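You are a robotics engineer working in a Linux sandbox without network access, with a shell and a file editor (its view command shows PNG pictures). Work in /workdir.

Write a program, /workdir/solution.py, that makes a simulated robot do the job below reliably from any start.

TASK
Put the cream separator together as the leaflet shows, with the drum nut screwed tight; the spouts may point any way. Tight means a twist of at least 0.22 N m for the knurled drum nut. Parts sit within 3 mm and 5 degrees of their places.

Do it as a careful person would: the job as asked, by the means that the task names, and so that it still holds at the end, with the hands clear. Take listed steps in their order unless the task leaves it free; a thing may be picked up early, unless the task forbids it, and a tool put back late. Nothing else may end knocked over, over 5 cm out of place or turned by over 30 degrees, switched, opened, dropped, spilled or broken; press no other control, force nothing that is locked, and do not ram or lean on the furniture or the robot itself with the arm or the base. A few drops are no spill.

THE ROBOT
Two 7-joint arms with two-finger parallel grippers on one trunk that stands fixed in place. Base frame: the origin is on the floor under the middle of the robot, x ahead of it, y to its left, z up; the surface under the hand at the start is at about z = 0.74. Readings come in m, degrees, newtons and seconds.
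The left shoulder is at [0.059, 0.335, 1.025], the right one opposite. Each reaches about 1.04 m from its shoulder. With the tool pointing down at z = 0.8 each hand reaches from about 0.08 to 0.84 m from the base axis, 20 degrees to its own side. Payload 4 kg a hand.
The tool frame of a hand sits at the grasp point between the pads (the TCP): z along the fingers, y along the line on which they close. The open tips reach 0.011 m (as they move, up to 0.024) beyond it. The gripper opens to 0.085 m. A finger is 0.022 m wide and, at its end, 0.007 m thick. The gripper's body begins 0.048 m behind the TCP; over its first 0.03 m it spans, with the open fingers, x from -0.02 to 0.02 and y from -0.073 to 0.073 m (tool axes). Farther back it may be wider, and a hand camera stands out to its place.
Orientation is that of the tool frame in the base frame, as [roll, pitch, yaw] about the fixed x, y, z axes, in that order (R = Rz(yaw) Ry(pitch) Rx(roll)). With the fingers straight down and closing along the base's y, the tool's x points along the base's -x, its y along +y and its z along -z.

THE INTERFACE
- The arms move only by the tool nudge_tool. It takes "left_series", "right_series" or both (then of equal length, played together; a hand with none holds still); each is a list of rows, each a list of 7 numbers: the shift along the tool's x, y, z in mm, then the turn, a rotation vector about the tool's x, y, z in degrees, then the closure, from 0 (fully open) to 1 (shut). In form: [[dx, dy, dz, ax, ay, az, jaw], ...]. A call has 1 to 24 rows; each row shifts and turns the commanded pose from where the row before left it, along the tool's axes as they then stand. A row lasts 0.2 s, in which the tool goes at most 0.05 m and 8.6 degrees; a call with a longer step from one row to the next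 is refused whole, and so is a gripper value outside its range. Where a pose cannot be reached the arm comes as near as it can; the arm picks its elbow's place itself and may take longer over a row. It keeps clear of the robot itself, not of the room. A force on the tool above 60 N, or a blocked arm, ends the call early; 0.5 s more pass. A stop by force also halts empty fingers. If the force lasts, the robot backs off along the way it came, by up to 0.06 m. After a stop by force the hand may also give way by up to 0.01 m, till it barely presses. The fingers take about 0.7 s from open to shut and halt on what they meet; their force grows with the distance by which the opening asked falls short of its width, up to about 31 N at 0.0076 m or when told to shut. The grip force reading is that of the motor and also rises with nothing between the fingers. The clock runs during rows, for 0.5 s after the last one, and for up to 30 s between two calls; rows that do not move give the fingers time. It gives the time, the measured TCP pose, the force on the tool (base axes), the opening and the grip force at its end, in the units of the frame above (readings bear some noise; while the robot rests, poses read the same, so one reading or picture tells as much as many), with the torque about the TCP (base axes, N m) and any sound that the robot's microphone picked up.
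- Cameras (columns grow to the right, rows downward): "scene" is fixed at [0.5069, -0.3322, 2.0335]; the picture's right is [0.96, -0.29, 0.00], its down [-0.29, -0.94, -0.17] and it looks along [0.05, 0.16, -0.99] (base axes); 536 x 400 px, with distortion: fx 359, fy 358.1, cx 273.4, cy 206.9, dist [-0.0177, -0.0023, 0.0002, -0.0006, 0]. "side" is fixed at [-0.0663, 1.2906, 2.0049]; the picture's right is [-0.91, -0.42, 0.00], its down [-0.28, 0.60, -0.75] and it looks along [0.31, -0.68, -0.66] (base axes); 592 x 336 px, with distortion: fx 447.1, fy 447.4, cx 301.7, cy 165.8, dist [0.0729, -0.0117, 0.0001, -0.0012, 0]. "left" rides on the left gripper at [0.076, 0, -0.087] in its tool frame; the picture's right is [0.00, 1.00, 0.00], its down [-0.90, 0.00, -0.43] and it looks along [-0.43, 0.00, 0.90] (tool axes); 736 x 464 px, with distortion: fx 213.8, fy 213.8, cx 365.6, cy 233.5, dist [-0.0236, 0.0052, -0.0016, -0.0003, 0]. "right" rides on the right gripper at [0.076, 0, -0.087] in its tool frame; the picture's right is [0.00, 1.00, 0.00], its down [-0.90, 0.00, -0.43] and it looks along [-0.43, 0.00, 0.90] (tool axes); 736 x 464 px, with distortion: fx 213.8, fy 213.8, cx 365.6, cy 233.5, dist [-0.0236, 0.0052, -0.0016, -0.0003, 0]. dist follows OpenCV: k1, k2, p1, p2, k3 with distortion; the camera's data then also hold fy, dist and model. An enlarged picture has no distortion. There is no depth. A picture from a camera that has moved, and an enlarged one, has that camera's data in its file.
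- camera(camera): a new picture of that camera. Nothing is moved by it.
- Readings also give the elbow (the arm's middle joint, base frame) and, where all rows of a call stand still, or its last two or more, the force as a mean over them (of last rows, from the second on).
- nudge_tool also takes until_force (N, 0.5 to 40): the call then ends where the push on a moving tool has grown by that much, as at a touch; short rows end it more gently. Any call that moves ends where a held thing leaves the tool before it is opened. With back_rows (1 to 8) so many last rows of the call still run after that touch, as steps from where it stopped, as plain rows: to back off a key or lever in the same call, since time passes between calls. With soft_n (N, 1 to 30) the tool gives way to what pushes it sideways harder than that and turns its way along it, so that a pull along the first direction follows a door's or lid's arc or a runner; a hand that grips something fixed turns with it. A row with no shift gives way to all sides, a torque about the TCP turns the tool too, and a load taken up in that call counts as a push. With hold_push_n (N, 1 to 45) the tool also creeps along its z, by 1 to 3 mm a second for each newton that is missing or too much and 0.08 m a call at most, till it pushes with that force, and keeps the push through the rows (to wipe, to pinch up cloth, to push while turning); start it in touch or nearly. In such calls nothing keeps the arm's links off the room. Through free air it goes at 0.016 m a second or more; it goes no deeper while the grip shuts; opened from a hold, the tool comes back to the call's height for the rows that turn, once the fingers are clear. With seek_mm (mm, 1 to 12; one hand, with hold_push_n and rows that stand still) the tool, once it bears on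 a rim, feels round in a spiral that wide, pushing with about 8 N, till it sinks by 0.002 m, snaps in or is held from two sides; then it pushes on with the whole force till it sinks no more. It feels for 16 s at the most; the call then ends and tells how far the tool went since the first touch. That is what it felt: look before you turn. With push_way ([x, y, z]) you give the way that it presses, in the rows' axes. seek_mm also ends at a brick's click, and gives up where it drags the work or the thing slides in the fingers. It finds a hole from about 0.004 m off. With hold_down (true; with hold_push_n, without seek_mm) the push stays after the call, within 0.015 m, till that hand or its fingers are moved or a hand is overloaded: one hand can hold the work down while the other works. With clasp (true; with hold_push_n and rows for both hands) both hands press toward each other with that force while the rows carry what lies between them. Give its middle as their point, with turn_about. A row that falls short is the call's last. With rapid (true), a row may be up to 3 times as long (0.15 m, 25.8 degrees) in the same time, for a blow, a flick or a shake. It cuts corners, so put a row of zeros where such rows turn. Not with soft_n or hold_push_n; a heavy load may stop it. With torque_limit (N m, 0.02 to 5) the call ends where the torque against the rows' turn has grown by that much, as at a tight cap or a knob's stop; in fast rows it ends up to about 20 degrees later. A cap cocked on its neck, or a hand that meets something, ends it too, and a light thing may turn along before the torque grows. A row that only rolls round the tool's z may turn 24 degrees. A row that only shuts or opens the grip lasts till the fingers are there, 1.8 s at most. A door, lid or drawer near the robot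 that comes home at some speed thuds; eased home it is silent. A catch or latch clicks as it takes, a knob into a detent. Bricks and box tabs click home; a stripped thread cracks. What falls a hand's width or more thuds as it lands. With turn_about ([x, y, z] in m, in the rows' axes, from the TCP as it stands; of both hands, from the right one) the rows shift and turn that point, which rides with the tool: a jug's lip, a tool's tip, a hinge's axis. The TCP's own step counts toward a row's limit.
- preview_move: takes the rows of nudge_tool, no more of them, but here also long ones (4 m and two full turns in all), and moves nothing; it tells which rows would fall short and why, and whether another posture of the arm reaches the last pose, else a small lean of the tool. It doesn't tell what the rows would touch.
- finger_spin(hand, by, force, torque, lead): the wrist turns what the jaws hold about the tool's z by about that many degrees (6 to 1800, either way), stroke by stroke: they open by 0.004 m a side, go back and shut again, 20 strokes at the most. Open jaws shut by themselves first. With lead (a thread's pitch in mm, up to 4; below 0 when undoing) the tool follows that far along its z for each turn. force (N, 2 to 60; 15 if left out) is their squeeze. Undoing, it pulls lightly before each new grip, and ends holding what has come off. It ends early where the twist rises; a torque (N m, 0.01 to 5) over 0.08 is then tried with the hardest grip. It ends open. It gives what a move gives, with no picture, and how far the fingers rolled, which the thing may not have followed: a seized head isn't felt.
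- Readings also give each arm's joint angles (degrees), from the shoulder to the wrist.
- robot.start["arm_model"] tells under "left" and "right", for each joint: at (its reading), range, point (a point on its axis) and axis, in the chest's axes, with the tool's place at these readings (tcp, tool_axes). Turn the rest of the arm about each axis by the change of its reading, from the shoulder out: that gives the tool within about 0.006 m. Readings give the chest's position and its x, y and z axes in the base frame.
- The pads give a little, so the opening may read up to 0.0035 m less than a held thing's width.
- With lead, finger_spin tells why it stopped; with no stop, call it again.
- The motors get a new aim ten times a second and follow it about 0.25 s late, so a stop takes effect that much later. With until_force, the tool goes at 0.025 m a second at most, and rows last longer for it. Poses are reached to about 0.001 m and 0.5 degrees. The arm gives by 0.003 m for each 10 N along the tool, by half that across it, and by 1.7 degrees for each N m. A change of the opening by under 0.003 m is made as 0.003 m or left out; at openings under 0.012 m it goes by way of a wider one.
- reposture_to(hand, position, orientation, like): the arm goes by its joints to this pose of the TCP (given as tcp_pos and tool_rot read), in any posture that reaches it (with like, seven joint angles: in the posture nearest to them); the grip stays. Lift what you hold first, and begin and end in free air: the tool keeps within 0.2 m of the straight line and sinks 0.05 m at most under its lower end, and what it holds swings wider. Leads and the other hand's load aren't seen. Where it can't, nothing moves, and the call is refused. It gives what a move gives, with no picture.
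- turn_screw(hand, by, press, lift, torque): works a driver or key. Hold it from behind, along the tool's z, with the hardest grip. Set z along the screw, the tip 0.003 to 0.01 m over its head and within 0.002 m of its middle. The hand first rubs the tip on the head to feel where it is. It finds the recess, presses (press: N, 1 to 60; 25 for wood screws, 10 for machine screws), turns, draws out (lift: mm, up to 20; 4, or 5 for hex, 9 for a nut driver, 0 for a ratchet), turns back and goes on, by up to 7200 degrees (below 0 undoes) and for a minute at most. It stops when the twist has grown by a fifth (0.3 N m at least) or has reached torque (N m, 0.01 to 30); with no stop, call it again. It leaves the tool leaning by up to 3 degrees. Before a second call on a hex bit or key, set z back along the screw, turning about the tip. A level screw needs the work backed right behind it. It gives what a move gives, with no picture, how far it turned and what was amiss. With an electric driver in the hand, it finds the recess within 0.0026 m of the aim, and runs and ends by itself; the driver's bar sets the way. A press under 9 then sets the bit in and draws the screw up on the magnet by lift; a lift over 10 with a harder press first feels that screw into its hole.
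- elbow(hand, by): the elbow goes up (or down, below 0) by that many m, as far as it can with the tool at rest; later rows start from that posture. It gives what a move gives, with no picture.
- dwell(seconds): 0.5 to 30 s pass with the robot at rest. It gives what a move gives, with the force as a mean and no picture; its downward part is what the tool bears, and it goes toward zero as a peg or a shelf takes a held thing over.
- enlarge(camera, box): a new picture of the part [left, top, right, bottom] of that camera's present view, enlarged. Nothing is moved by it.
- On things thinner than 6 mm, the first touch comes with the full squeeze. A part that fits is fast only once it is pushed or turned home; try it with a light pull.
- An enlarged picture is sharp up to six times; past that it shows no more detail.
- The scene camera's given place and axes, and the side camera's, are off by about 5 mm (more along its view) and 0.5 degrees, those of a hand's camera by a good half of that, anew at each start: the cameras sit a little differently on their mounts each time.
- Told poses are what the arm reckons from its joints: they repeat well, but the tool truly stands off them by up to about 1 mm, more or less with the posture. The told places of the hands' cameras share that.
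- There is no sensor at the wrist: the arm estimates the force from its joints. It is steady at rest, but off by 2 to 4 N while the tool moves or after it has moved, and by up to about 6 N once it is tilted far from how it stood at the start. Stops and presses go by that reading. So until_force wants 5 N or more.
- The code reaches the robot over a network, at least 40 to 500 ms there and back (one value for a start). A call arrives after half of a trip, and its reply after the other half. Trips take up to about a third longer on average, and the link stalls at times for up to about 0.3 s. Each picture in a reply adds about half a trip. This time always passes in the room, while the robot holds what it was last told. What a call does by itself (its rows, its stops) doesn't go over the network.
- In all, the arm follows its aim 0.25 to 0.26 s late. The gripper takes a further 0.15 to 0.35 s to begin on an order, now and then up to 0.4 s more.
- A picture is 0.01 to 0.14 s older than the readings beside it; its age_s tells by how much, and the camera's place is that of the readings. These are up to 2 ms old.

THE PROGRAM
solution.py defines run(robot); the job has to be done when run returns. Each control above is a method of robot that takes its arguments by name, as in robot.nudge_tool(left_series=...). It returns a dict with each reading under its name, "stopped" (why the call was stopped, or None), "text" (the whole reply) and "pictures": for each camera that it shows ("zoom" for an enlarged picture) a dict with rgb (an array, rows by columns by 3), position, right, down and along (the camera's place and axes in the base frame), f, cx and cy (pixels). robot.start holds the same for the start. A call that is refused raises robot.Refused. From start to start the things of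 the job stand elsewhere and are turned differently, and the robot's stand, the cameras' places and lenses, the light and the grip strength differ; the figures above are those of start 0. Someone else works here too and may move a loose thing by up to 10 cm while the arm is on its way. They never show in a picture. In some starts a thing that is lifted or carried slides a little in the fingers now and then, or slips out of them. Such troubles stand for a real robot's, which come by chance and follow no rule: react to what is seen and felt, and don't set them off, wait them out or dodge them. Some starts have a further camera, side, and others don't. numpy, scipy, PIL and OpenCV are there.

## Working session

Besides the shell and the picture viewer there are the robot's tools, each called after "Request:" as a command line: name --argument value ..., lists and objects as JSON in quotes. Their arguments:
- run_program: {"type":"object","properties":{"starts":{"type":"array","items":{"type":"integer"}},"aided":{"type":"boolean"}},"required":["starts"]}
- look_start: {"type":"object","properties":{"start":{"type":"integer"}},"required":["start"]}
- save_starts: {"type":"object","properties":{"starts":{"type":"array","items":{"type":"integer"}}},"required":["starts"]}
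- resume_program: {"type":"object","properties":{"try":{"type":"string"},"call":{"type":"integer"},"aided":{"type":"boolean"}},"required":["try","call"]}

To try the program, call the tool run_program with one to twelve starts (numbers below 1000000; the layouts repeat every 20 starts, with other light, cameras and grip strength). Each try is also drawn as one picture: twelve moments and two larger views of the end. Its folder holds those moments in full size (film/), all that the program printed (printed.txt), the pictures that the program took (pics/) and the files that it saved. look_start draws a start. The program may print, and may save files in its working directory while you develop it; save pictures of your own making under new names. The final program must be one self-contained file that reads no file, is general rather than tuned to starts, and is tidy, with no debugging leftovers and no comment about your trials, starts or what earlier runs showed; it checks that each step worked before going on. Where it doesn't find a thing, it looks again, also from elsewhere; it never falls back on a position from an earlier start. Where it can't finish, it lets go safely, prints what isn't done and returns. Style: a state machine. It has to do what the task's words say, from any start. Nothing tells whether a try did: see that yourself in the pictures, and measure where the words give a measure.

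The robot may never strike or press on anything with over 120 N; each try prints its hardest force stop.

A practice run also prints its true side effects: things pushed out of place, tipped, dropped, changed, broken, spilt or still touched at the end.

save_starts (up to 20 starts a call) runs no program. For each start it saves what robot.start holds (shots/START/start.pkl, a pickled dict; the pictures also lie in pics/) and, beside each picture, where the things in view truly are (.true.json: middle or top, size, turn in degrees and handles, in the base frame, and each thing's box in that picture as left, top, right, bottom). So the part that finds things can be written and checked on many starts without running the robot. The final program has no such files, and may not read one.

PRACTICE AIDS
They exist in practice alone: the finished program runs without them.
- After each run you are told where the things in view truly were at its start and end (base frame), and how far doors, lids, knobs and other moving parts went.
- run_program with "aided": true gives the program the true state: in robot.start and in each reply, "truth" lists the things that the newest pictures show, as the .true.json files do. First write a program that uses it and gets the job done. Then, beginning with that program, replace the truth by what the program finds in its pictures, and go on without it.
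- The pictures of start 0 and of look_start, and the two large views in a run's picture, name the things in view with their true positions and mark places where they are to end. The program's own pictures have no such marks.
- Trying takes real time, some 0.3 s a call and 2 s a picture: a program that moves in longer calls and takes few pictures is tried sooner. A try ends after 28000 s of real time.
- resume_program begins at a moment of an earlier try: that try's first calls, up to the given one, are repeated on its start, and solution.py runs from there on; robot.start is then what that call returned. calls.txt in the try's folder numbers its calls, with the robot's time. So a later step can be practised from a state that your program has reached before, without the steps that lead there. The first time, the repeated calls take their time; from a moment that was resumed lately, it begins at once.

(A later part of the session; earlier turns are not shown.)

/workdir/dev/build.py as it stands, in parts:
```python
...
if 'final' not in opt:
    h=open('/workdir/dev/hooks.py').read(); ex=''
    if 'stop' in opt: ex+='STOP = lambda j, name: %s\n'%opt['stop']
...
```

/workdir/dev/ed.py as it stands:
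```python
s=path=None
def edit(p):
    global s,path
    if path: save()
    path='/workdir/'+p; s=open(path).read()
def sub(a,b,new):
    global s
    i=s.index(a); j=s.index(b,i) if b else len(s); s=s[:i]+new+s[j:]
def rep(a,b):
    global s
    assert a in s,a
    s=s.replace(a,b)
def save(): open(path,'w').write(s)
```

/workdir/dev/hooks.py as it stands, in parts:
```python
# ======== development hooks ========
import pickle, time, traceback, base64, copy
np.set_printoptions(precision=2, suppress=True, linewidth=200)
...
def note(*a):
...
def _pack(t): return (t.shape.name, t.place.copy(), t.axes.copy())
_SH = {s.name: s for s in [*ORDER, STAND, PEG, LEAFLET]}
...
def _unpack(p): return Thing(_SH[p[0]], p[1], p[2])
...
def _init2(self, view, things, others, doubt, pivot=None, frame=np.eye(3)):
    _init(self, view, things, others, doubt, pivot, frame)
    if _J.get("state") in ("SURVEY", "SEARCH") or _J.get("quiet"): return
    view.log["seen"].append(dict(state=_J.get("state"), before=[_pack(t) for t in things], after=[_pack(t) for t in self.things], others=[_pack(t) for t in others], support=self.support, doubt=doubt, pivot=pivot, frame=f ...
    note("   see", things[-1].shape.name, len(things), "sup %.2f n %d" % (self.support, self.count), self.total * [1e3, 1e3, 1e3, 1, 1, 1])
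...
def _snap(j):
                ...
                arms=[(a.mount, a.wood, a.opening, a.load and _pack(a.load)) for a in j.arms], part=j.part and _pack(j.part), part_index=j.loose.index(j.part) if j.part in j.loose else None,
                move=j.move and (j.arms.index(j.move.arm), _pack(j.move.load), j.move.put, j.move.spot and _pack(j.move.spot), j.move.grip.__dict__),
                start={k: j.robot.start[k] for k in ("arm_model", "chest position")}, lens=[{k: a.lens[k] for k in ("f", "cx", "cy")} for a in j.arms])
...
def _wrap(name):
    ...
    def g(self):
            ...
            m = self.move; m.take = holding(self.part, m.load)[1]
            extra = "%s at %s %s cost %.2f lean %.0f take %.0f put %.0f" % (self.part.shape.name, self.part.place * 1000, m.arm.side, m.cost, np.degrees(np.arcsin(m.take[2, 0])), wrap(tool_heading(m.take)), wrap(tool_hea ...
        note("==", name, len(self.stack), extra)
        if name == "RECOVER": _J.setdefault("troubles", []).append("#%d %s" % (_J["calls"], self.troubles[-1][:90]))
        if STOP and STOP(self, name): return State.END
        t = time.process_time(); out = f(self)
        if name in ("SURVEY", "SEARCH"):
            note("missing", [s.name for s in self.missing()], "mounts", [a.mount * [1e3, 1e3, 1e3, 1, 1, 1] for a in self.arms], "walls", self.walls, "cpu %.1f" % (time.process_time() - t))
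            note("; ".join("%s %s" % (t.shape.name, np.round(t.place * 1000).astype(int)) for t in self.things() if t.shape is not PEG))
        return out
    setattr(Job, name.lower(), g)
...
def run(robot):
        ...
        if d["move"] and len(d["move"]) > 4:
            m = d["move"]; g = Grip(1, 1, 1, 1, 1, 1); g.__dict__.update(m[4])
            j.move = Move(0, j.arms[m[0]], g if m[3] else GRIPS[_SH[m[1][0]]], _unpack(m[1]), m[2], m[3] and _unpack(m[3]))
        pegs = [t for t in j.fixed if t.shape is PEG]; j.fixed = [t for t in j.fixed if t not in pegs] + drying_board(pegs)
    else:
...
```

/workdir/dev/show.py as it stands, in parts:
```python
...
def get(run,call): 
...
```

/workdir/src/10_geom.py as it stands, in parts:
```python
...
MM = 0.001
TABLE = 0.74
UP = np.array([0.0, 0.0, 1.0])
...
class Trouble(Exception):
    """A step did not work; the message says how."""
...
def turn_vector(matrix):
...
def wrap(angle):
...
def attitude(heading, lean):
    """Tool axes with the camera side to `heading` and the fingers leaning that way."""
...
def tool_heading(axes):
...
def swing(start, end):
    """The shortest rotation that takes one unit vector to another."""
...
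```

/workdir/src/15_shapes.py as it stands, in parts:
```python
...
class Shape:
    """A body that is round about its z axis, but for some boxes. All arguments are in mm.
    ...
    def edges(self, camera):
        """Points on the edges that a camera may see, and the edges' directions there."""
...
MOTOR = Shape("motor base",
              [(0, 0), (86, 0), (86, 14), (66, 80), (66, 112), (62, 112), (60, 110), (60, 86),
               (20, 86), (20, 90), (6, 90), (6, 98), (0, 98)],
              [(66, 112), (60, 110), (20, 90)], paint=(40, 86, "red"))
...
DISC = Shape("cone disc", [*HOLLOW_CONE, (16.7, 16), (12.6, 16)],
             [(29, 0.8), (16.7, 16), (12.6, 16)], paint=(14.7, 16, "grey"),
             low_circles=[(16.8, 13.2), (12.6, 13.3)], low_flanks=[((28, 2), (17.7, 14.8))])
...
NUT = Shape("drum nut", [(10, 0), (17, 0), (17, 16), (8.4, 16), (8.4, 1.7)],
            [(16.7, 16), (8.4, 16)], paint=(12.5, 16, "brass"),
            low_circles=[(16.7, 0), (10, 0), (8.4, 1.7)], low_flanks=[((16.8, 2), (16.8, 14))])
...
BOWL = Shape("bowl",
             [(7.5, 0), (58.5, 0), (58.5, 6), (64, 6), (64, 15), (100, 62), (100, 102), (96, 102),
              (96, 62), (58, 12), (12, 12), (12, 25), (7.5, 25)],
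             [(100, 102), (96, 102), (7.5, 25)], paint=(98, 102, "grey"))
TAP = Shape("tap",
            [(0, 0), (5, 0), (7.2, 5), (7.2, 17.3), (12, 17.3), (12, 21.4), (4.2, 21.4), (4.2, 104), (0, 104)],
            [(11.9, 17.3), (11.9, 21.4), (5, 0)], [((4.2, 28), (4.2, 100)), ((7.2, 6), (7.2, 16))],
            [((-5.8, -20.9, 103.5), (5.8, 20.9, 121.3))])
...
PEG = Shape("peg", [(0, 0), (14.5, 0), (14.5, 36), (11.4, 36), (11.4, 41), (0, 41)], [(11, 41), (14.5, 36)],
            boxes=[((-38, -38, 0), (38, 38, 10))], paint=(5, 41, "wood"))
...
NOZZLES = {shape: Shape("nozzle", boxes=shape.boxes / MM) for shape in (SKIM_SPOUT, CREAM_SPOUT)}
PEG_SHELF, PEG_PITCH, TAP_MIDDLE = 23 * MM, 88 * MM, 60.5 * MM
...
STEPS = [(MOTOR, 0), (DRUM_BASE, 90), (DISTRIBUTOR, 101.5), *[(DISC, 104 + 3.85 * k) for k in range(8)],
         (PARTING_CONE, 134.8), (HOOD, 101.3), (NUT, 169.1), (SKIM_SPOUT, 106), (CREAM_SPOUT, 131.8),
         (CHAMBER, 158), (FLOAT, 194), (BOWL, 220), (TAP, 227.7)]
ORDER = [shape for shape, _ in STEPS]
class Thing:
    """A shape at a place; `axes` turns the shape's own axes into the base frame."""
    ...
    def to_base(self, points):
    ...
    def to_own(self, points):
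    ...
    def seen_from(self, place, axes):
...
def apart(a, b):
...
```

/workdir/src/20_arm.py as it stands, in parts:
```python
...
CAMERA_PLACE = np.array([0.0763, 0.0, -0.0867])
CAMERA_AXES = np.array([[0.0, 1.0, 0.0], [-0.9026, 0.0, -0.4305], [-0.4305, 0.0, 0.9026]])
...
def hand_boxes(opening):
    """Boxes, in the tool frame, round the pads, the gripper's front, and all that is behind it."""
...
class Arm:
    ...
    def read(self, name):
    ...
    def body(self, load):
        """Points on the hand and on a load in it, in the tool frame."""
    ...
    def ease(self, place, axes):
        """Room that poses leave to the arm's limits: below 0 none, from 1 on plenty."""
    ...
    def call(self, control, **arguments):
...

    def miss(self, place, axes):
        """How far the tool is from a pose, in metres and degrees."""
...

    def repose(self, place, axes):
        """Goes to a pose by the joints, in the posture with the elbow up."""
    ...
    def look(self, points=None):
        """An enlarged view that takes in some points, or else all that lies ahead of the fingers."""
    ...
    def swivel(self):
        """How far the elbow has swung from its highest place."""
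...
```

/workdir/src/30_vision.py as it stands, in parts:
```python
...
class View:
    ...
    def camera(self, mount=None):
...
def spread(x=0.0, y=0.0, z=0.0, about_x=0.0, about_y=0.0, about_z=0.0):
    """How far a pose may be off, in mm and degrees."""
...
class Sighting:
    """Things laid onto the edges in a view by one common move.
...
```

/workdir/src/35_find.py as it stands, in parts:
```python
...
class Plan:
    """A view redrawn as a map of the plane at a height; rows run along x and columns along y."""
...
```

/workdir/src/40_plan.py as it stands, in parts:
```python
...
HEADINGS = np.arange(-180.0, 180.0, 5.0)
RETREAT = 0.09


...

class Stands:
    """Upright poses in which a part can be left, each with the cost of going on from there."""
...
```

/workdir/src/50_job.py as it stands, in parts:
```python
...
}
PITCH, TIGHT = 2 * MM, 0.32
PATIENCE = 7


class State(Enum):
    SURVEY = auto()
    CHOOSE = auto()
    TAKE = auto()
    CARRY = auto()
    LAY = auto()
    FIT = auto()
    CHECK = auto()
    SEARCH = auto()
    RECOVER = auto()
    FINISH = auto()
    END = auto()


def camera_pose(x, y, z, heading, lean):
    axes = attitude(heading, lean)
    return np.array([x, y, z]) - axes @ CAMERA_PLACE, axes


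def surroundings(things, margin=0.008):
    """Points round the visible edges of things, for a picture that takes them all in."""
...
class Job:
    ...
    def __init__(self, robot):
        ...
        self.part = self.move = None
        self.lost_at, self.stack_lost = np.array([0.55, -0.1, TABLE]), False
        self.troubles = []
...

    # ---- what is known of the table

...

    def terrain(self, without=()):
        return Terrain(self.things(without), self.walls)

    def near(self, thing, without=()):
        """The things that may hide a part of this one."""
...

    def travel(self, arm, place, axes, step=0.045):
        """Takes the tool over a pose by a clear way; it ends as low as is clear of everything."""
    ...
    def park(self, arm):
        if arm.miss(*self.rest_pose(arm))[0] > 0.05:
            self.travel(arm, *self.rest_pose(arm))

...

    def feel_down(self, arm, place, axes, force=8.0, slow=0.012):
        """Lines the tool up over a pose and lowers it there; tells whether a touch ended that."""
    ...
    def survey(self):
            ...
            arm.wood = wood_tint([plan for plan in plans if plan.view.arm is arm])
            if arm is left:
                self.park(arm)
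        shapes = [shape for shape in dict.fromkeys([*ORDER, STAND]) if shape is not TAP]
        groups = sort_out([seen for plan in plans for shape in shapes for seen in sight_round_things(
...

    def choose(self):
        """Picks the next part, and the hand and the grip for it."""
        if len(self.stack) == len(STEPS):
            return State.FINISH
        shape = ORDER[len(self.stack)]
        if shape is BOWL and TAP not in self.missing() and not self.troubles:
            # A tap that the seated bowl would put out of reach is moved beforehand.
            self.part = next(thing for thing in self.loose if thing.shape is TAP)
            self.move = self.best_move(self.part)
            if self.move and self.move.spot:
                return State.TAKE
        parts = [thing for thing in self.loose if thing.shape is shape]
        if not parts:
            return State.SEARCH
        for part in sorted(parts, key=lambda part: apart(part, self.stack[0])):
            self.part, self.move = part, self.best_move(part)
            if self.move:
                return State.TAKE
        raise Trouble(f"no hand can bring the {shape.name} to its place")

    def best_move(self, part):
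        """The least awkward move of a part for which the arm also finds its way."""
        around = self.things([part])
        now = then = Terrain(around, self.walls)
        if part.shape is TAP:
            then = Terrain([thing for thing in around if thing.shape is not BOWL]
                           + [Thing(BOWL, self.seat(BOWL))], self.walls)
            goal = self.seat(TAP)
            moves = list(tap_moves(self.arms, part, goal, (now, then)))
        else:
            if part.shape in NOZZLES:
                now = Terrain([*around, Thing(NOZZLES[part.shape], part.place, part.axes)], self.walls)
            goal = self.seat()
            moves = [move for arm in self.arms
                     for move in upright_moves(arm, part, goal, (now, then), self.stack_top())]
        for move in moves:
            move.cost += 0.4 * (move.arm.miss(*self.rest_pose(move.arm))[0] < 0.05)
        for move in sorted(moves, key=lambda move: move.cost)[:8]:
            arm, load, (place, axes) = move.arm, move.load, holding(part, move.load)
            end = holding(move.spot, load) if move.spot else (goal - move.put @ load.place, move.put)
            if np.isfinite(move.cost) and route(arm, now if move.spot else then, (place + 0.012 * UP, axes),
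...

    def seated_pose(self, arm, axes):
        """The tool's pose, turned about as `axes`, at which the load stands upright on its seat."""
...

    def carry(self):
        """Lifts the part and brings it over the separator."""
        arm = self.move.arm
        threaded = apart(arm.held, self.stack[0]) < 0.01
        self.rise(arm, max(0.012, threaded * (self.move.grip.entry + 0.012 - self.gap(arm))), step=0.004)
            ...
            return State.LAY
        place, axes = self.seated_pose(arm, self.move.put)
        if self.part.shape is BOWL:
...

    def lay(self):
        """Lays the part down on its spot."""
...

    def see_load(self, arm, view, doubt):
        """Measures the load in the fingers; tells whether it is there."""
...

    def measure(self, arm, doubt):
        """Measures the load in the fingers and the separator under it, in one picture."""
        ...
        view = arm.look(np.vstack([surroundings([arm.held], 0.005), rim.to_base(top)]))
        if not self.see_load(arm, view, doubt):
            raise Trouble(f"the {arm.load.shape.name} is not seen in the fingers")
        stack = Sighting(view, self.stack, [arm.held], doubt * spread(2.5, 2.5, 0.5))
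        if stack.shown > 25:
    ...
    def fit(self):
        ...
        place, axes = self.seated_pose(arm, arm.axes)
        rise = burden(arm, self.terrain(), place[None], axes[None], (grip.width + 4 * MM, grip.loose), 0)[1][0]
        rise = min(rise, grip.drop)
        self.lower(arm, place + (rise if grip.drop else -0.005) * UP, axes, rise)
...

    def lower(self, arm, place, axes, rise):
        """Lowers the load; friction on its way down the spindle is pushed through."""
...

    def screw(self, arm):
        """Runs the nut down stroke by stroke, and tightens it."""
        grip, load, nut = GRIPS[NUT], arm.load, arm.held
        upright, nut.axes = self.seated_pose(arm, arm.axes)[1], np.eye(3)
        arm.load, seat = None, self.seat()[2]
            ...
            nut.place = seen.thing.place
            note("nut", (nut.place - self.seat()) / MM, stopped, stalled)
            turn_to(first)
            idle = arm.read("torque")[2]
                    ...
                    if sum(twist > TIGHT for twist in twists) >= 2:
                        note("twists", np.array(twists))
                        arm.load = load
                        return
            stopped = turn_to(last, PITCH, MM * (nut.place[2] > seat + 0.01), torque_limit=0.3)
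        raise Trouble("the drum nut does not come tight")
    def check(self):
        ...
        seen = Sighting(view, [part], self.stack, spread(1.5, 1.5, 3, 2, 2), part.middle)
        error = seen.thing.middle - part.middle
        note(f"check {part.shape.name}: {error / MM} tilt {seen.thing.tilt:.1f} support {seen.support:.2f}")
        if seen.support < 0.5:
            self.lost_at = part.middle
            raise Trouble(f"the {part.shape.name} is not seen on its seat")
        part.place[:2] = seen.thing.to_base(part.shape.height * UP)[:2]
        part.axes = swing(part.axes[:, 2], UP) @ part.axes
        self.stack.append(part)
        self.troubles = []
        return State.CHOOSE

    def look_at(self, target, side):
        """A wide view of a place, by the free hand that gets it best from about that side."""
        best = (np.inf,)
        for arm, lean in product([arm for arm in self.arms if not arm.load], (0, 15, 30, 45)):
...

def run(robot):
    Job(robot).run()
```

```bash
cd /workdir && python3 -c "
import json,glob
d=json.load(open('shots/0/pics/000_scene.true.json')); print([t['name'] for t in (d if isinstance(d,list) else d['things'])][14:])"; cat > /tmp/e.py <<'E'
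exec(open('/workdir/dev/ed.py').read())
edit('src/50_job.py')
sub("PITCH, TIGHT","def camera_pose",'''PITCH, TIGHT = 2 * MM, 0.32
MIDDLE = np.array([0.5, -0.1, TABLE])
PATIENCE = 14


class State(Enum):
    SURVEY = auto()
    CHOOSE = auto()
    TAKE = auto()
    LIFT = auto()
    CARRY = auto()
    FIT = auto()
    SCREW = auto()
    CHECK = auto()
    RECOVER = auto()
    SEARCH = auto()
    SET_DOWN = auto()
    HAND_OVER = auto()
    LAY = auto()
    FINISH = auto()
    END = auto()


''')
sub("        self.lost_at, self.stack_lost = np.array([0.55","    # ---- what is known",'''        self.lost_at, self.stack_lost = MIDDLE, False
        self.setbacks, self.trouble = 0, "too many tries"

    def run(self, state=State.SURVEY):
        while state is not State.END:
            try:
                state = getattr(self, state.name.lower())()
            except (Trouble, self.robot.Refused) as trouble:
                self.setbacks, self.trouble, state = self.setbacks + 1, str(trouble), State.RECOVER
            if self.setbacks > PATIENCE and state is not State.END:
                state = State.FINISH

''')
sub("    def terrain(self","    def near(",'''    def terrain(self, without=(), hand=None):
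        return Terrain(self.things(without), self.walls, hand)

    def other(self, arm):
        return self.arms[arm is self.arms[0]]

''')
sub("    def travel(self","    def feel_down",'''    def follow_route(self, arm, place, axes, step=0.045):
        """Takes the tool over a pose by a clear way; it ends as low as is clear of everything."""
        other = self.other(arm)
        terrain = self.terrain(hand=posed(other.body(other.load), other.place, other.axes))
        waypoints = route(arm, terrain, (arm.place, arm.axes), (place, axes), arm.load)
        if waypoints is None:
            raise Trouble(f"the {arm.side} arm has no clear way")
        stopped = arm.move(*waypoints, step=step)
        if not stopped and abs(arm.swivel()) > 35:
            arm.call("elbow", hand=arm.side, by=0.2)
        if not stopped and not arm.is_at(*waypoints[-1], 0.004, 2):
            stopped = arm.move(waypoints[-1], step=step)
        if stopped or not arm.is_at(*waypoints[-1], 0.006, 3):
            raise Trouble(f"the {arm.side} arm did not get where it was sent: {stopped or 'it fell short'}")

    def parked(self, arm):
        return arm.is_at(*self.rest_pose(arm), 0.05, 30)

    def park(self, arm):
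        if not self.parked(arm):
            self.follow_route(arm, *self.rest_pose(arm))

    def travel(self, arm, place, axes, step=0.045):
        """Follows a route, after the other hand has made room."""
        self.park(self.other(arm))
        self.follow_route(arm, place, axes, step)

''')
rep('''            if arm is left:
                self.park(arm)
''','')
sub("    def choose(self)","    def seated_pose",'''    def choose(self):
        """Picks the next part, and the hand and the grip for it."""
        if len(self.stack) == len(STEPS):
            return State.FINISH
        if not self.stack:
            return State.SEARCH
        shape = ORDER[len(self.stack)]
        if shape is BOWL and TAP not in self.missing() and self.setbacks < 4:
            # A tap that the seated bowl would put out of reach is moved beforehand.
            self.part = next(thing for thing in self.loose if thing.shape is TAP)
            self.move = self.best_move(self.part)
            if self.move and self.move.spot:
                return State.TAKE
        parts = [thing for thing in self.loose if thing.shape is shape]
        if not parts:
            return State.SEARCH
        for part in sorted(parts, key=lambda part: (bool(self.peg_at(part)), apart(part, self.stack[0]))):
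            self.part, self.move = part, self.best_move(part) or self.best_rescue(part)
            if self.move:
                return State.TAKE
        self.forget(self.part)
        raise Trouble(f"no hand can bring the {shape.name} to its place")

    def peg_at(self, thing):
        return next((peg for peg in self.fixed if peg.shape is PEG and apart(peg, thing) < 0.012), None)

    def terrain_round(self, part):
        """The terrain for taking a part, in which only its nozzle is in the way."""
        nozzle = [Thing(NOZZLES[part.shape], part.place, part.axes)] if part.shape in NOZZLES else []
        return Terrain([*self.things([part]), *nozzle], self.walls)

    def best_move(self, part):
        """The least awkward move of a part to its seat for which the arm also finds its way."""
        now = self.terrain_round(part)
        if part.shape is TAP:
            others = [thing for thing in self.things([part]) if thing.shape is not BOWL]
            then, goal = Terrain([*others, Thing(BOWL, self.seat(BOWL))], self.walls), self.seat(TAP)
            moves = list(tap_moves(self.arms, part, goal, (now, then)))
        else:
            then, goal = self.terrain([part]), self.seat()
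            moves = [move for arm in self.arms
                     for move in seating_moves(arm, part, goal, (now, then), self.stack_top())]
        for move in moves:
            move.cost += 0.4 * self.parked(move.arm)
        for move in cheapest(moves)[:8]:
            load, (place, axes) = move.load, holding(part, move.load)
            end = holding(move.spot, load) if move.spot else (goal - move.put @ load.place, move.put)
            if route(move.arm, now if move.spot else then, (place + 0.012 * UP, axes), end, load):
                return move
        return None

    def stands(self, part):
        """Where a part can be left upright and then be taken in the usual way."""
        shape, terrain, spots = part.shape, self.terrain([part]), []
        for place in sorted(free_places(shape, terrain), key=lambda place: np.linalg.norm(place - MIDDLE)):
            spot = Thing(shape, place)
            if len(spots) < 8 and all(apart(spot, other) > 0.07 for _, other in spots):
                moves = cheapest(move for arm in self.arms for move in seating_moves(
                    arm, spot, self.seat(shape), (terrain, terrain), self.stack_top()))
                if moves or shape is DISC:
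                    spots.append((moves[0].cost if moves else 2 * HANDOVER, spot))
        if shape is DISC:
            # A disc can be gripped by its rim only on a peg.
            taken = [self.peg_at(thing) for thing in self.loose if thing is not part]
            spots += [(0.0, Thing(DISC, peg.place + PEG_SHELF * UP))
                      for peg in self.fixed if peg.shape is PEG and peg not in taken]
        return Stands(spots, terrain)

    def best_ending(self, arm, grip, load, start, stands):
        """The best move that leaves a load standing, or passes it to the other hand for that."""
        moves, taker = [stands.move(arm, grip, load)], self.other(arm)
        if moves[0].cost > HANDOVER:
            moves += handovers(arm, taker, grip, load, stands)
        for move in cheapest(moves)[:8]:
            end = holding(move.spot, load)
            if move.onward:
                place, axes = holding(move.spot, move.onward.load)
                terrain = self.terrain([self.part], posed(arm.body(load), *end))
                if not route(taker, terrain, self.rest_pose(taker), (place - RETREAT * axes[:, 2], axes), None):
                    continue
            if route(arm, stands.terrain, start, end, load):
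                return move
        return None

    def best_rescue(self, part):
        """The best way to pick up a part that has to be stood upright before it can be seated."""
        if part.shape is TAP:
            return None
        terrain, stands = self.terrain_round(part), self.stands(part)
        moves = cheapest(move for arm in self.arms for move in pick_ups(arm, part, terrain))[:30]
        for move in moves:
            move.cost += min(stands.move(move.arm, move.grip, move.grip.closed_on(move.load)).cost, HANDOVER)
        for move in cheapest(moves)[:10]:
            place, axes = holding(part, move.load)
            if self.best_ending(move.arm, move.grip, move.grip.closed_on(move.load),
                                (place + 0.012 * UP, axes), stands):
                return move
        return None

    def see_part(self, arm, doubt):
        """Measures the part where it rests, to within `doubt` mm."""
        part, view = self.part, arm.look(surroundings([self.part]))
        if part.shape is TAP or part.tilt < 0.01 or abs(part.lowest - TABLE) < 0.1 * MM:
            seen = sight_resting(view, part, self.near(part), doubt)
            seen.thing.place[2] = part.place[2]
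        else:
            seen = Sighting(view, [part], self.near(part), doubt * spread(1, 1, 1, 1, 1), part.middle, part.axes)
        if seen.support < 0.55 or seen.count * seen.support < 14:
            self.forget(part)
            raise Trouble(f"the {part.shape.name} is not where it was")
        thing = right_way_round(view, seen.thing)
        part.place, part.axes = thing.place, thing.axes
        if thing is not seen.thing:
            raise Trouble(f"the {part.shape.name} lies the other way round")

    def take(self):
        """Goes to the part, measures it on the way down, and grips it."""
        arm, part, load, grip = self.move.arm, self.part, self.move.load, self.move.grip
        arm.opening = grip.opening
        place, axes = holding(part, load)
        self.travel(arm, place + 0.03 * UP, axes)
        self.see_part(arm, 4)
        for height in (0.0,) if self.move.put is not None else (0.011, 0.0):
            place, axes = holding(part, load)
            if self.feel_down(arm, place + height * UP, axes, slow=0.0):
                raise Trouble(f"the fingers met something on their way to the {part.shape.name}")
            self.see_part(arm, 2)
        place, axes = holding(part, load)
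        if abs((place - arm.place) @ axes[:, 1]) > 0.7 * MM or not arm.is_at(place, axes, 1.5 * MM, 2):
            arm.move((place, axes))
        arm.grip(grip.closed)
        if not grip.fits(arm.width):
            raise Trouble(f"the grip on the {part.shape.name} reads {arm.width:.4f} m")
        arm.load = grip.closed_on(part.seen_from(arm.place, arm.axes))
        self.loose.remove(part)
        return State.LIFT

    def lift(self):
        """Lifts the part off what it rests on, and sends it on its way."""
        move, arm, shape = self.move, self.move.arm, self.part.shape
        threaded = apart(arm.held, self.stack[0]) < 0.01
        if shape is NUT and threaded and arm.held.tilt < 4 and self.gap(arm) < 0.009:
            return State.SCREW
        self.rise(arm, max(0.012, threaded * (GRIPS[shape].entry + 0.012 - self.gap(arm))), step=0.004)
        if not move.grip.fits(arm.width):
            raise Trouble(f"the {shape.name} did not come up with the hand")
        if move.put is not None:
            return State.CARRY
        return State.LAY if shape is TAP else State.SET_DOWN

''')
sub("    def carry(self)","        place, axes = self.seated_pose(arm, self.move.put)",'''    def carry(self):
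        """Brings the part over the separator."""
        arm = self.move.arm
''')
sub("    def lay(self)","    def see_load",'''    def set_down(self):
        """Measures how a part hangs in the fingers, and decides how it is stood upright."""
        arm = self.move.arm
        self.check_load(arm, arm.look(surroundings([arm.held], 0.01)), 1.5)
        move = self.best_ending(arm, self.move.grip, arm.load, (arm.place, arm.axes), self.stands(self.part))
        if not move:
            self.put_away(arm)
            raise Trouble(f"the {self.part.shape.name} cannot be stood upright from this grip")
        self.move = move
        return State.HAND_OVER if move.onward else State.LAY

    def hand_over(self):
        """Holds the part out, and lets the other hand take it."""
        giver, onward = self.move.arm, self.move.onward
        taker, name = onward.arm, self.part.shape.name
        self.travel(giver, *holding(self.move.spot, giver.load), step=0.03)
        part, taker.opening = giver.held, onward.grip.opening
        fingers = Thing(Shape("fingers", boxes=np.vstack(hand_boxes(giver.width)[:2]) / MM), giver.place, giver.axes)
        place, axes = holding(part, onward.load)
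        self.follow_route(taker, place - RETREAT * axes[:, 2], axes)
        try:
            for back, doubt in ((0.03, 4), (0.0, 2), (0.0, 1)):
                seen = Sighting(taker.look(surroundings([part], 0.012)), [part], [fingers],
                                doubt * spread(1, 1, 1, 1, 1), part.middle, part.axes)
                if seen.support < 0.5 or not self.move.grip.fits(giver.width):
                    raise Trouble(f"the {name} is not seen in the {giver.side} hand")
                part = seen.thing
                place, axes = holding(part, onward.load)
                if taker.move((place - back * axes[:, 2], axes), step=0.01, until_force=8.0):
                    raise Trouble(f"the {taker.side} hand met something on its way to the {name}")
            taker.grip(onward.grip.closed)
            if not onward.grip.fits(taker.width):
                raise Trouble(f"the {taker.side} hand's grip on the {name} reads {taker.width:.4f} m")
            giver.load, taker.load = None, part.seen_from(taker.place, taker.axes)
            giver.opening, self.move = self.move.grip.opening, onward
        finally:
            free = giver if taker.load else taker
            free.grip(giver.opening if taker.load else onward.grip.opening)
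            free.move((free.place - RETREAT * free.axes[:, 2], free.axes), step=0.01)
        return State.SET_DOWN

    def lay(self):
        """Lays the part down on its spot."""
        arm, grip, spot = self.move.arm, self.move.grip, self.move.spot
        peg, (place, axes) = self.peg_at(spot), holding(spot, arm.load)
        self.travel(arm, place + 0.07 * bool(peg) * UP, axes, step=0.03)
        view = arm.look(surroundings([arm.held, spot]))
        self.check_load(arm, view, 1)
        if peg:
            seen = sight_resting(view, peg, [arm.held], 1.5)
            if seen.support > 0.55:
                spot.place[:2] = seen.thing.place[:2]
        place, axes = holding(spot, arm.load)
        self.feel_down(arm, place + (self.least_rise(arm, place, axes) - 1.5 * MM) * UP, axes)
        arm.load = None
        arm.grip(grip.opening)
        self.loose.append(spot)
        self.setbacks += 1
        self.rise(arm, 0.035)
        return State.CHOOSE

    def put_away(self, arm):
        """Lowers a load as it hangs onto the nearest bare part of the table, and lets it go."""
        held, terrain = arm.held, self.terrain()
        shifts = [(place - held.middle) * [1, 1, 0] - (held.lowest - TABLE) * UP
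                  for place in free_places(held.shape, terrain)]
        shifts = [shift for shift in shifts if arm.ease(arm.place + shift, arm.axes) > 0]
        place = arm.place + min(shifts, key=np.linalg.norm, default=(TABLE - held.lowest) * UP)
        with suppress(Trouble):
            self.travel(arm, place, arm.axes, step=0.03)
        self.feel_down(arm, np.array([*arm.place[:2], place[2] - MM]), arm.axes)
        self.lost_at, arm.load = arm.held.middle, None
        arm.grip(self.move.grip.opening)
        self.rise(arm, 0.035)

    def least_rise(self, arm, place, axes):
        """How far over a pose the load has to be let go, for the hand to stay clear."""
        grip = self.move.grip
        rise = burden(arm, self.terrain(), place[None], axes[None], (grip.width + 4 * MM, grip.loose), 0)[1][0]
        return min(rise, grip.drop)

''')
rep('''    def measure(self, arm, doubt):''','''    def check_load(self, arm, view, doubt):
        if not self.see_load(arm, view, doubt):
            raise Trouble(f"the {arm.load.shape.name} is not seen in the fingers")

    def measure(self, arm, doubt):''')
rep('''        if not self.see_load(arm, view, doubt):
            raise Trouble(f"the {arm.load.shape.name} is not seen in the fingers")
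        stack =''','''        self.check_load(arm, view, doubt)
        stack =''')
sub("        rise = burden(arm, self.terrain(), place[None], axes[None], (grip.width + 4 * MM, grip.loose), 0)[1][0]\n        rise = min","    def lower(",'''        rise = self.least_rise(arm, place, axes)
        self.lower(arm, place + (rise if grip.drop else -0.005) * UP, axes, rise)
        if shape is NUT:
            return State.SCREW
        if self.gap(arm) > rise + 1.5 * MM:
            self.work_in(arm, rise)
        self.part, arm.load = Thing(shape, self.seat(), arm.held.axes), None
        arm.grip(grip.loose)
        return State.CHECK

''')
rep('''    def screw(self, arm):
        """Runs the nut down stroke by stroke, and tightens it."""
        grip, load, nut = GRIPS[NUT], arm.load, arm.held
''','''    def screw(self):
        """Runs the nut down stroke by stroke, and tightens it."""
        arm, grip = self.move.arm, self.move.grip
        load, nut, self.lost_at = arm.load, arm.held, self.seat()
''')
rep('''            note("nut", (nut.place - self.seat()) / MM, stopped, stalled)
''','')
rep('''                        note("twists", np.array(twists))
                        arm.load = load
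                        return
''','''                        self.part = Thing(NUT, self.seat())
                        arm.grip(grip.loose)
                        return State.CHECK
''')
sub("        error = seen.thing.middle - part.middle","    def look_at",'''        error = seen.thing.middle - part.middle
        if seen.support < 0.5 or error[2] < -2.5 * MM:
            self.lost_at = part.middle
            raise Trouble(f"the {part.shape.name} is not seen on its seat")
        if np.linalg.norm(error) > 2.8 * MM or seen.thing.tilt > 4:
            self.loose.append(seen.thing)
            raise Trouble(f"the {part.shape.name} does not sit as it should")
        part.place[:2] = seen.thing.to_base(part.shape.height * UP)[:2]
        part.axes = swing(part.axes[:, 2], UP) @ part.axes
        self.stack.append(part)
        self.setbacks = 0
        return State.CHOOSE

''')
sub("    def look_at","def run(robot)",'''    def look_at(self, target, side, distance=0.33, points=None):
        """A view of a place, by the free hand that gets it best from about that side."""
        best, terrain = (np.inf,), self.terrain()
        for arm, lean in product([arm for arm in self.arms if not arm.load], (0, 15, 30, 45)):
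            axes = attitude(HEADINGS, lean)
            places = target - np.clip(1.2 - target[2], 0.18, distance) * axes[..., 2] - axes @ CAMERA_PLACE
            cost = burden(arm, terrain, places, axes, (arm.opening,) * 2, 0.02, 0.12)[0] / 4
            cost += lean / 30 + abs(wrap(HEADINGS - side)) / 90 + self.parked(arm) / 2
            best = min(best, (cost.min(), arm, places[cost.argmin()], axes[cost.argmin()]), key=lambda b: b[0])
        if np.isinf(best[0]):
            return None
        if any(arm.load for arm in self.arms):
            self.park(self.other(best[1]))
        self.travel(*best[1:])
        return best[1].look(points)

    def review(self, view):
        """Brings what is known up to date with a wide view."""
        eye = view.camera()[0]
        for thing in list(self.loose):
            seen = Sighting(view, [thing], self.near(thing), spread(3, 3, 1))
            if seen.shown > 0.55 * len(thing.shape.edges(thing.to_own(eye))[0]) and seen.support < 0.45:
                self.forget(thing)
        if self.stack_lost and eye[2] > self.stack_top() + 0.06:
            rim = self.rim()
            for place in Plan(view, rim.place[2]).round_things(rim.shape, 0.0, 3):
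                moved = [Thing(t.shape, t.place + place - rim.place, t.axes) for t in self.stack]
                seen = Sighting(view, moved, [], spread(3, 3, 1))
                if self.stack_lost and seen.support > 0.68 and seen.count > 60:
                    self.shift_stack(seen.thing.place - self.stack[0].place)
                    self.stack_lost = False
        for shape in self.missing():
            if shape is TAP:
                for group in sort_out(sight_taps(view, self.stack))[:1]:
                    self.enter(group)
            else:
                for group in sort_out(sight_anyhow(view, shape, self.things(), self.terrain()))[:2]:
                    if shape in self.missing() and group[0].support > 0.62:
                        self.examine(view, group[0].thing)

    def examine(self, first, guess):
        """Looks closely, from another side, at what a first view seemed to show, and notes it."""
        side = tool_heading(first.told_axes.T @ CAMERA_AXES)
        view = self.look_at(guess.middle, side - np.copysign(70, wrap(side)), 0.19 + guess.shape.radius,
                            surroundings([guess], 0.045))
        best = (0.0, None)
        for seen in sight_anyhow(view, guess.shape, self.things(), self.terrain())[:8] if view else ():
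            thing = seen.thing
            again = Sighting(first, [thing], self.near(thing), spread(1.5, 1.5, 1.5))
            if np.linalg.norm(thing.middle - guess.middle) < 0.04 and seen.support + again.support > 1.25:
                best = max(best, (merit(seen) + merit(again), thing), key=lambda pair: pair[0])
        if best[1]:
            thing = right_way_round(view, best[1])
            if thing.shape in NOZZLES:
                thing = max((with_nozzle_found(v, thing) for v in (first, view)), key=lambda pair: pair[1])[0]
            (self.stack if thing.shape is MOTOR else self.loose).append(thing)

    def search(self):
        """Looks for what is missing: round the place where it was lost, then all over the table."""
        lookouts = [np.array([x, y, TABLE]) for x in (0.36, 0.55, 0.74) for y in (-0.48, -0.22, 0.04, 0.3)]
        lookouts.sort(key=lambda lookout: np.linalg.norm(lookout - self.lost_at))
        for number, target in enumerate([self.lost_at] * 3 + lookouts):
            view = self.look_at(target, (0, 70, -70)[(number + self.setbacks // 2) % 3])
            if view:
                self.review(view)
            if not (self.missing() or self.stack_lost):
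                break
        else:
            self.setbacks += 2
        if self.stack_lost or not self.stack:
            raise Trouble("the separator is not to be found")
        if any(arm.load for arm in self.arms):
            return State.LIFT
        if ORDER[len(self.stack)] not in [thing.shape for thing in self.loose]:
            raise Trouble(f"the {ORDER[len(self.stack)].name} is not to be found")
        return State.CHOOSE

    def recover(self):
        """Gets the hand clear after a trouble, and decides where the job is taken up again."""
        if self.move:
            arm, shape = self.move.arm, self.part.shape
            if arm.load and not self.see_load(arm, arm.look(surroundings([arm.held], 0.02)), 1.5):
                held, arm.load = arm.held, None
                self.lost_at = np.array([*held.place[:2], TABLE])
                if apart(held, self.stack[0]) < 0.03 and shape is ORDER[len(self.stack)]:
                    # It may well have fallen onto its seat.
                    self.part = Thing(shape, self.seat(), held.axes if shape in NOZZLES else None)
                    arm.grip(self.move.grip.loose)
                    return State.CHECK
            if not arm.load:
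                arm.grip(max(arm.opening, self.move.grip.loose))
            elif self.setbacks % 4 == 3 and shape is not TAP:
                # This grip keeps failing, so the part is set down and taken anew.
                self.move.put = None
            with suppress(Trouble):
                self.rise(arm, 0.03, step=0.01)
        if self.stack_lost or self.missing() and not any(arm.load for arm in self.arms):
            return State.SEARCH
        return State.LIFT if any(arm.load for arm in self.arms) else State.CHOOSE

    def finish(self):
        """Lets go of what is still held, takes the hands away, and tells what is not done."""
        for arm in self.arms:
            with suppress(Trouble, self.robot.Refused):
                if arm.load:
                    self.put_away(arm)
        for arm in self.arms:
            with suppress(Trouble, self.robot.Refused):
                self.park(arm)
        if len(self.stack) < len(STEPS):
            names = dict.fromkeys(shape.name for shape in ORDER[len(self.stack):])
            print(f"Not put together: {', '.join(names)}. Last trouble: {self.trouble}.")
        return State.END


''')
rep('''        if any(arm.load for arm in self.arms):
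            self.park(self.other(best[1]))
        self.travel''','''        self.travel''')
edit('src/20_arm.py')
sub("    def miss(self","    def repose",'''    def is_at(self, place, axes, distance, angle):
        return (np.linalg.norm(place - self.place) < distance
                and np.linalg.norm(turn_vector(self.axes.T @ axes)) < angle)

''')
edit('src/40_plan.py')
rep("RETREAT = 0.09\n","RETREAT = 0.09  # How far a hand keeps back before and after a handover.\nHANDOVER = 6.0  # About what a handover costs.\n")
rep('''class Stands:''','''def free_places(shape, terrain):
    """Places on the table with room for an upright shape."""
    middles = np.mgrid[0.38:0.72:0.03, -0.5:0.38:0.03].reshape(2, -1).T
    places = np.c_[middles, np.full(len(middles), TABLE)]
    points = shape.probe[np.hypot(*shape.probe[:, :2].T) < shape.radius + MM]
    return places[terrain.lack(places[:, None] + points, 25, 0) < 2 * MM]


class Stands:''')
edit('dev/hooks.py')
rep('''        if name == "RECOVER": _J.setdefault("troubles", []).append("#%d %s" % (_J["calls"], self.troubles[-1][:90]))
''','''        if name == "RECOVER":
            note("TROUBLE", self.setbacks, self.trouble); _J.setdefault("troubles", []).append("#%d %s" % (_J["calls"], self.trouble.replace("arm did not get where it was sent: stopped in", "")[:70]))
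''')
rep('''            extra = "%s at %s %s cost %.2f lean %.0f take %.0f put %.0f" % (self.part.shape.name, self.part.place * 1000, m.arm.side, m.cost, np.degrees(np.arcsin(m.take[2, 0])), wrap(tool_heading(m.take)), wrap(tool_heading(m.put))) + (" spot %s" % (m.spot.place * 1000) if m.spot else "")
''','''            extra = "%s at %s tilt %.0f %s cost %.2f lean %.0f take %.0f w%.0f h%.0f " % (self.part.shape.name, self.part.place * 1000, self.part.tilt, m.arm.side, m.cost, np.degrees(np.arcsin(m.take[2, 0])), wrap(tool_heading(m.take)), m.grip.width * 1e3, m.grip.height * 1e3) + ("put %.0f" % wrap(tool_heading(m.put)) if m.put is not None else "RESCUE") + (" spot %s" % (m.spot.place * 1000) if m.spot else "")
        if name in ("LAY", "HAND_OVER"):
            m = self.move; extra = "%s cost %.1f spot %s tool z %s" % (m.arm.side, m.cost, m.spot.place * 1000, holding(m.spot, m.load)[1][:, 2])
''')
rep('''            note("; ".join("%s %s" % (t.shape.name, np.round(t.place * 1000).astype(int)) for t in self.things() if t.shape is not PEG))
''','''            note("; ".join("%s %s%s" % (t.shape.name, np.round(t.place * 1000).astype(int), " t%.0f" % t.tilt if t.tilt > 0.1 else "") for t in (self.things() if name == "SURVEY" else self.loose[-1:]) if t.shape is not PEG))
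        elif time.process_time() - t > 4: note("cpu %.0f" % (time.process_time() - t))
''')
rep('''        if name in ("SURVEY", "SEARCH"):
            note("missing", [s.name for s in self.missing()], "mounts", [a.mount * [1e3, 1e3, 1e3, 1, 1, 1] for a in self.arms], "walls", self.walls, "cpu''','''        if name in ("SURVEY", "SEARCH"):
            note("missing", [s.name for s in self.missing()], "cpu''')
rep('''j.move.grip.__dict__),''','''j.move.grip.__dict__, j.move.onward and (_pack(j.move.onward.load), j.move.onward.grip.__dict__)), lost=(j.lost_at, j.stack_lost, j.setbacks),''')
rep('''            j.move = Move(0, j.arms[m[0]], g if m[3] else GRIPS[_SH[m[1][0]]], _unpack(m[1]), m[2], m[3] and _unpack(m[3]))
''','''            j.move = Move(0, j.arms[m[0]], g if m[2] is None else GRIPS[_SH[m[1][0]]], _unpack(m[1]), m[2], m[3] and _unpack(m[3]))
            if len(m) > 5 and m[5]:
                g = Grip(1, 1, 1, 1); g.__dict__.update(m[5][1]); j.move.onward = Move(0, j.arms[1 - m[0]], g, _unpack(m[5][0]))
        if "lost" in d: j.lost_at, j.stack_lost, j.setbacks = d["lost"]
        elif name == "SEARCH": j.lost_at = np.array([*j.move.arm.place[:2], TABLE])
''')
rep("g = Grip(1, 1, 1, 1, 1, 1)","g = Grip(1, 1, 1, 1)")
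rep('''    if _J.get("state") in ("SURVEY", "SEARCH") or''','''    if _J.get("state") in ("SURVEY", "SEARCH") or "fingers" in [t.shape.name for t in things] or''')
rep("others=[_pack(t) for t in others]","others=[_pack(t) for t in others if t.shape.name in _SH]")
rep("import pickle, time, traceback, base64, copy","import pickle, time, traceback, base64")
save()
E
python3 /tmp/e.py; cat dev/t11.py; python3 dev/build.py
```

```text
['yellow cream spout', 'float chamber']
"""offline plan of all the steps from the first CHOOSE snapshot of runs"""
exec(open('/workdir/dev/show.py').read())
def note(*a): pass
class R: Refused=KeyError
def job(d):
    r=R(); r.start=dict(d['start']); r.start['pictures']={h:None for h in HANDS}
    j=Job(r)
    for a in j.arms:
        p,ax=j.rest_pose(a); j.readings[a.side+'_tcp_pos']=p; j.readings[a.side+'_tool_rot']=Rotation.from_matrix(ax).as_euler('xyz',degrees=True); j.readings[a.side+'_grip_width']=0.085
    j.stack,j.loose,j.fixed=([unpack(p) for p in d[k]] for k in('stack','loose','fixed')); j.walls=d['walls']
    pegs=[t for t in j.fixed if t.shape is PEG]; j.fixed=[t for t in j.fixed if t not in pegs]+drying_board(pegs); return j
def desc(j):
    m=j.move; take=holding(j.part,m.load)[1]
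    return '%s:%s%.1f L%d %d>%d%s'%(j.part.shape.name.split()[-1][:4],m.arm.side[0],m.cost,round(np.degrees(np.arcsin(take[2,0]))),wrap(tool_heading(take)),wrap(tool_heading(m.put)),' lay(%d,%d)'%tuple(m.spot.middle[:2]*1000) if m.spot else '')
if __file__.endswith('t11.py'):
  for run in sys.argv[1:]:
    d=[s for n,s in LOG[run]['snaps'] if n=='CHOOSE'][0]; j=job(d); out=[]
    tap=[t for t in j.loose if t.shape is TAP]
    while len(j.stack)<len(STEPS):
        shape=ORDER[len(j.stack)]; t=time.time()
        try: st=j.choose()
        except Trouble as e: st=None
        if st is State.TAKE:
            if shape is TAP or j.move.cost>2.6 : out.append(desc(j))
            j.loose.remove(j.part)
            if j.move.spot: j.loose.append(j.move.spot); continue
            ax=j.move.put@j.move.load.axes
        else:
            out.append(('MISSING ' if st else 'INFEASIBLE ')+shape.name); ax=np.eye(3)
            if not st: j.loose.remove([t for t in j.loose if t.shape is shape][0])
        j.stack.append(Thing(shape,j.seat(),swing(ax[:,2],UP)@ax))
    print(run[5:],'motor',np.round(j.stack[0].place[:2]*1000),'tap',[(np.round(t.middle[:2]*1000),round(heading_of(-t.axes[:,2]))) for t in tap],' | '.join(out),'%.1fs'%(time.time()-t))
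2231 lines
```

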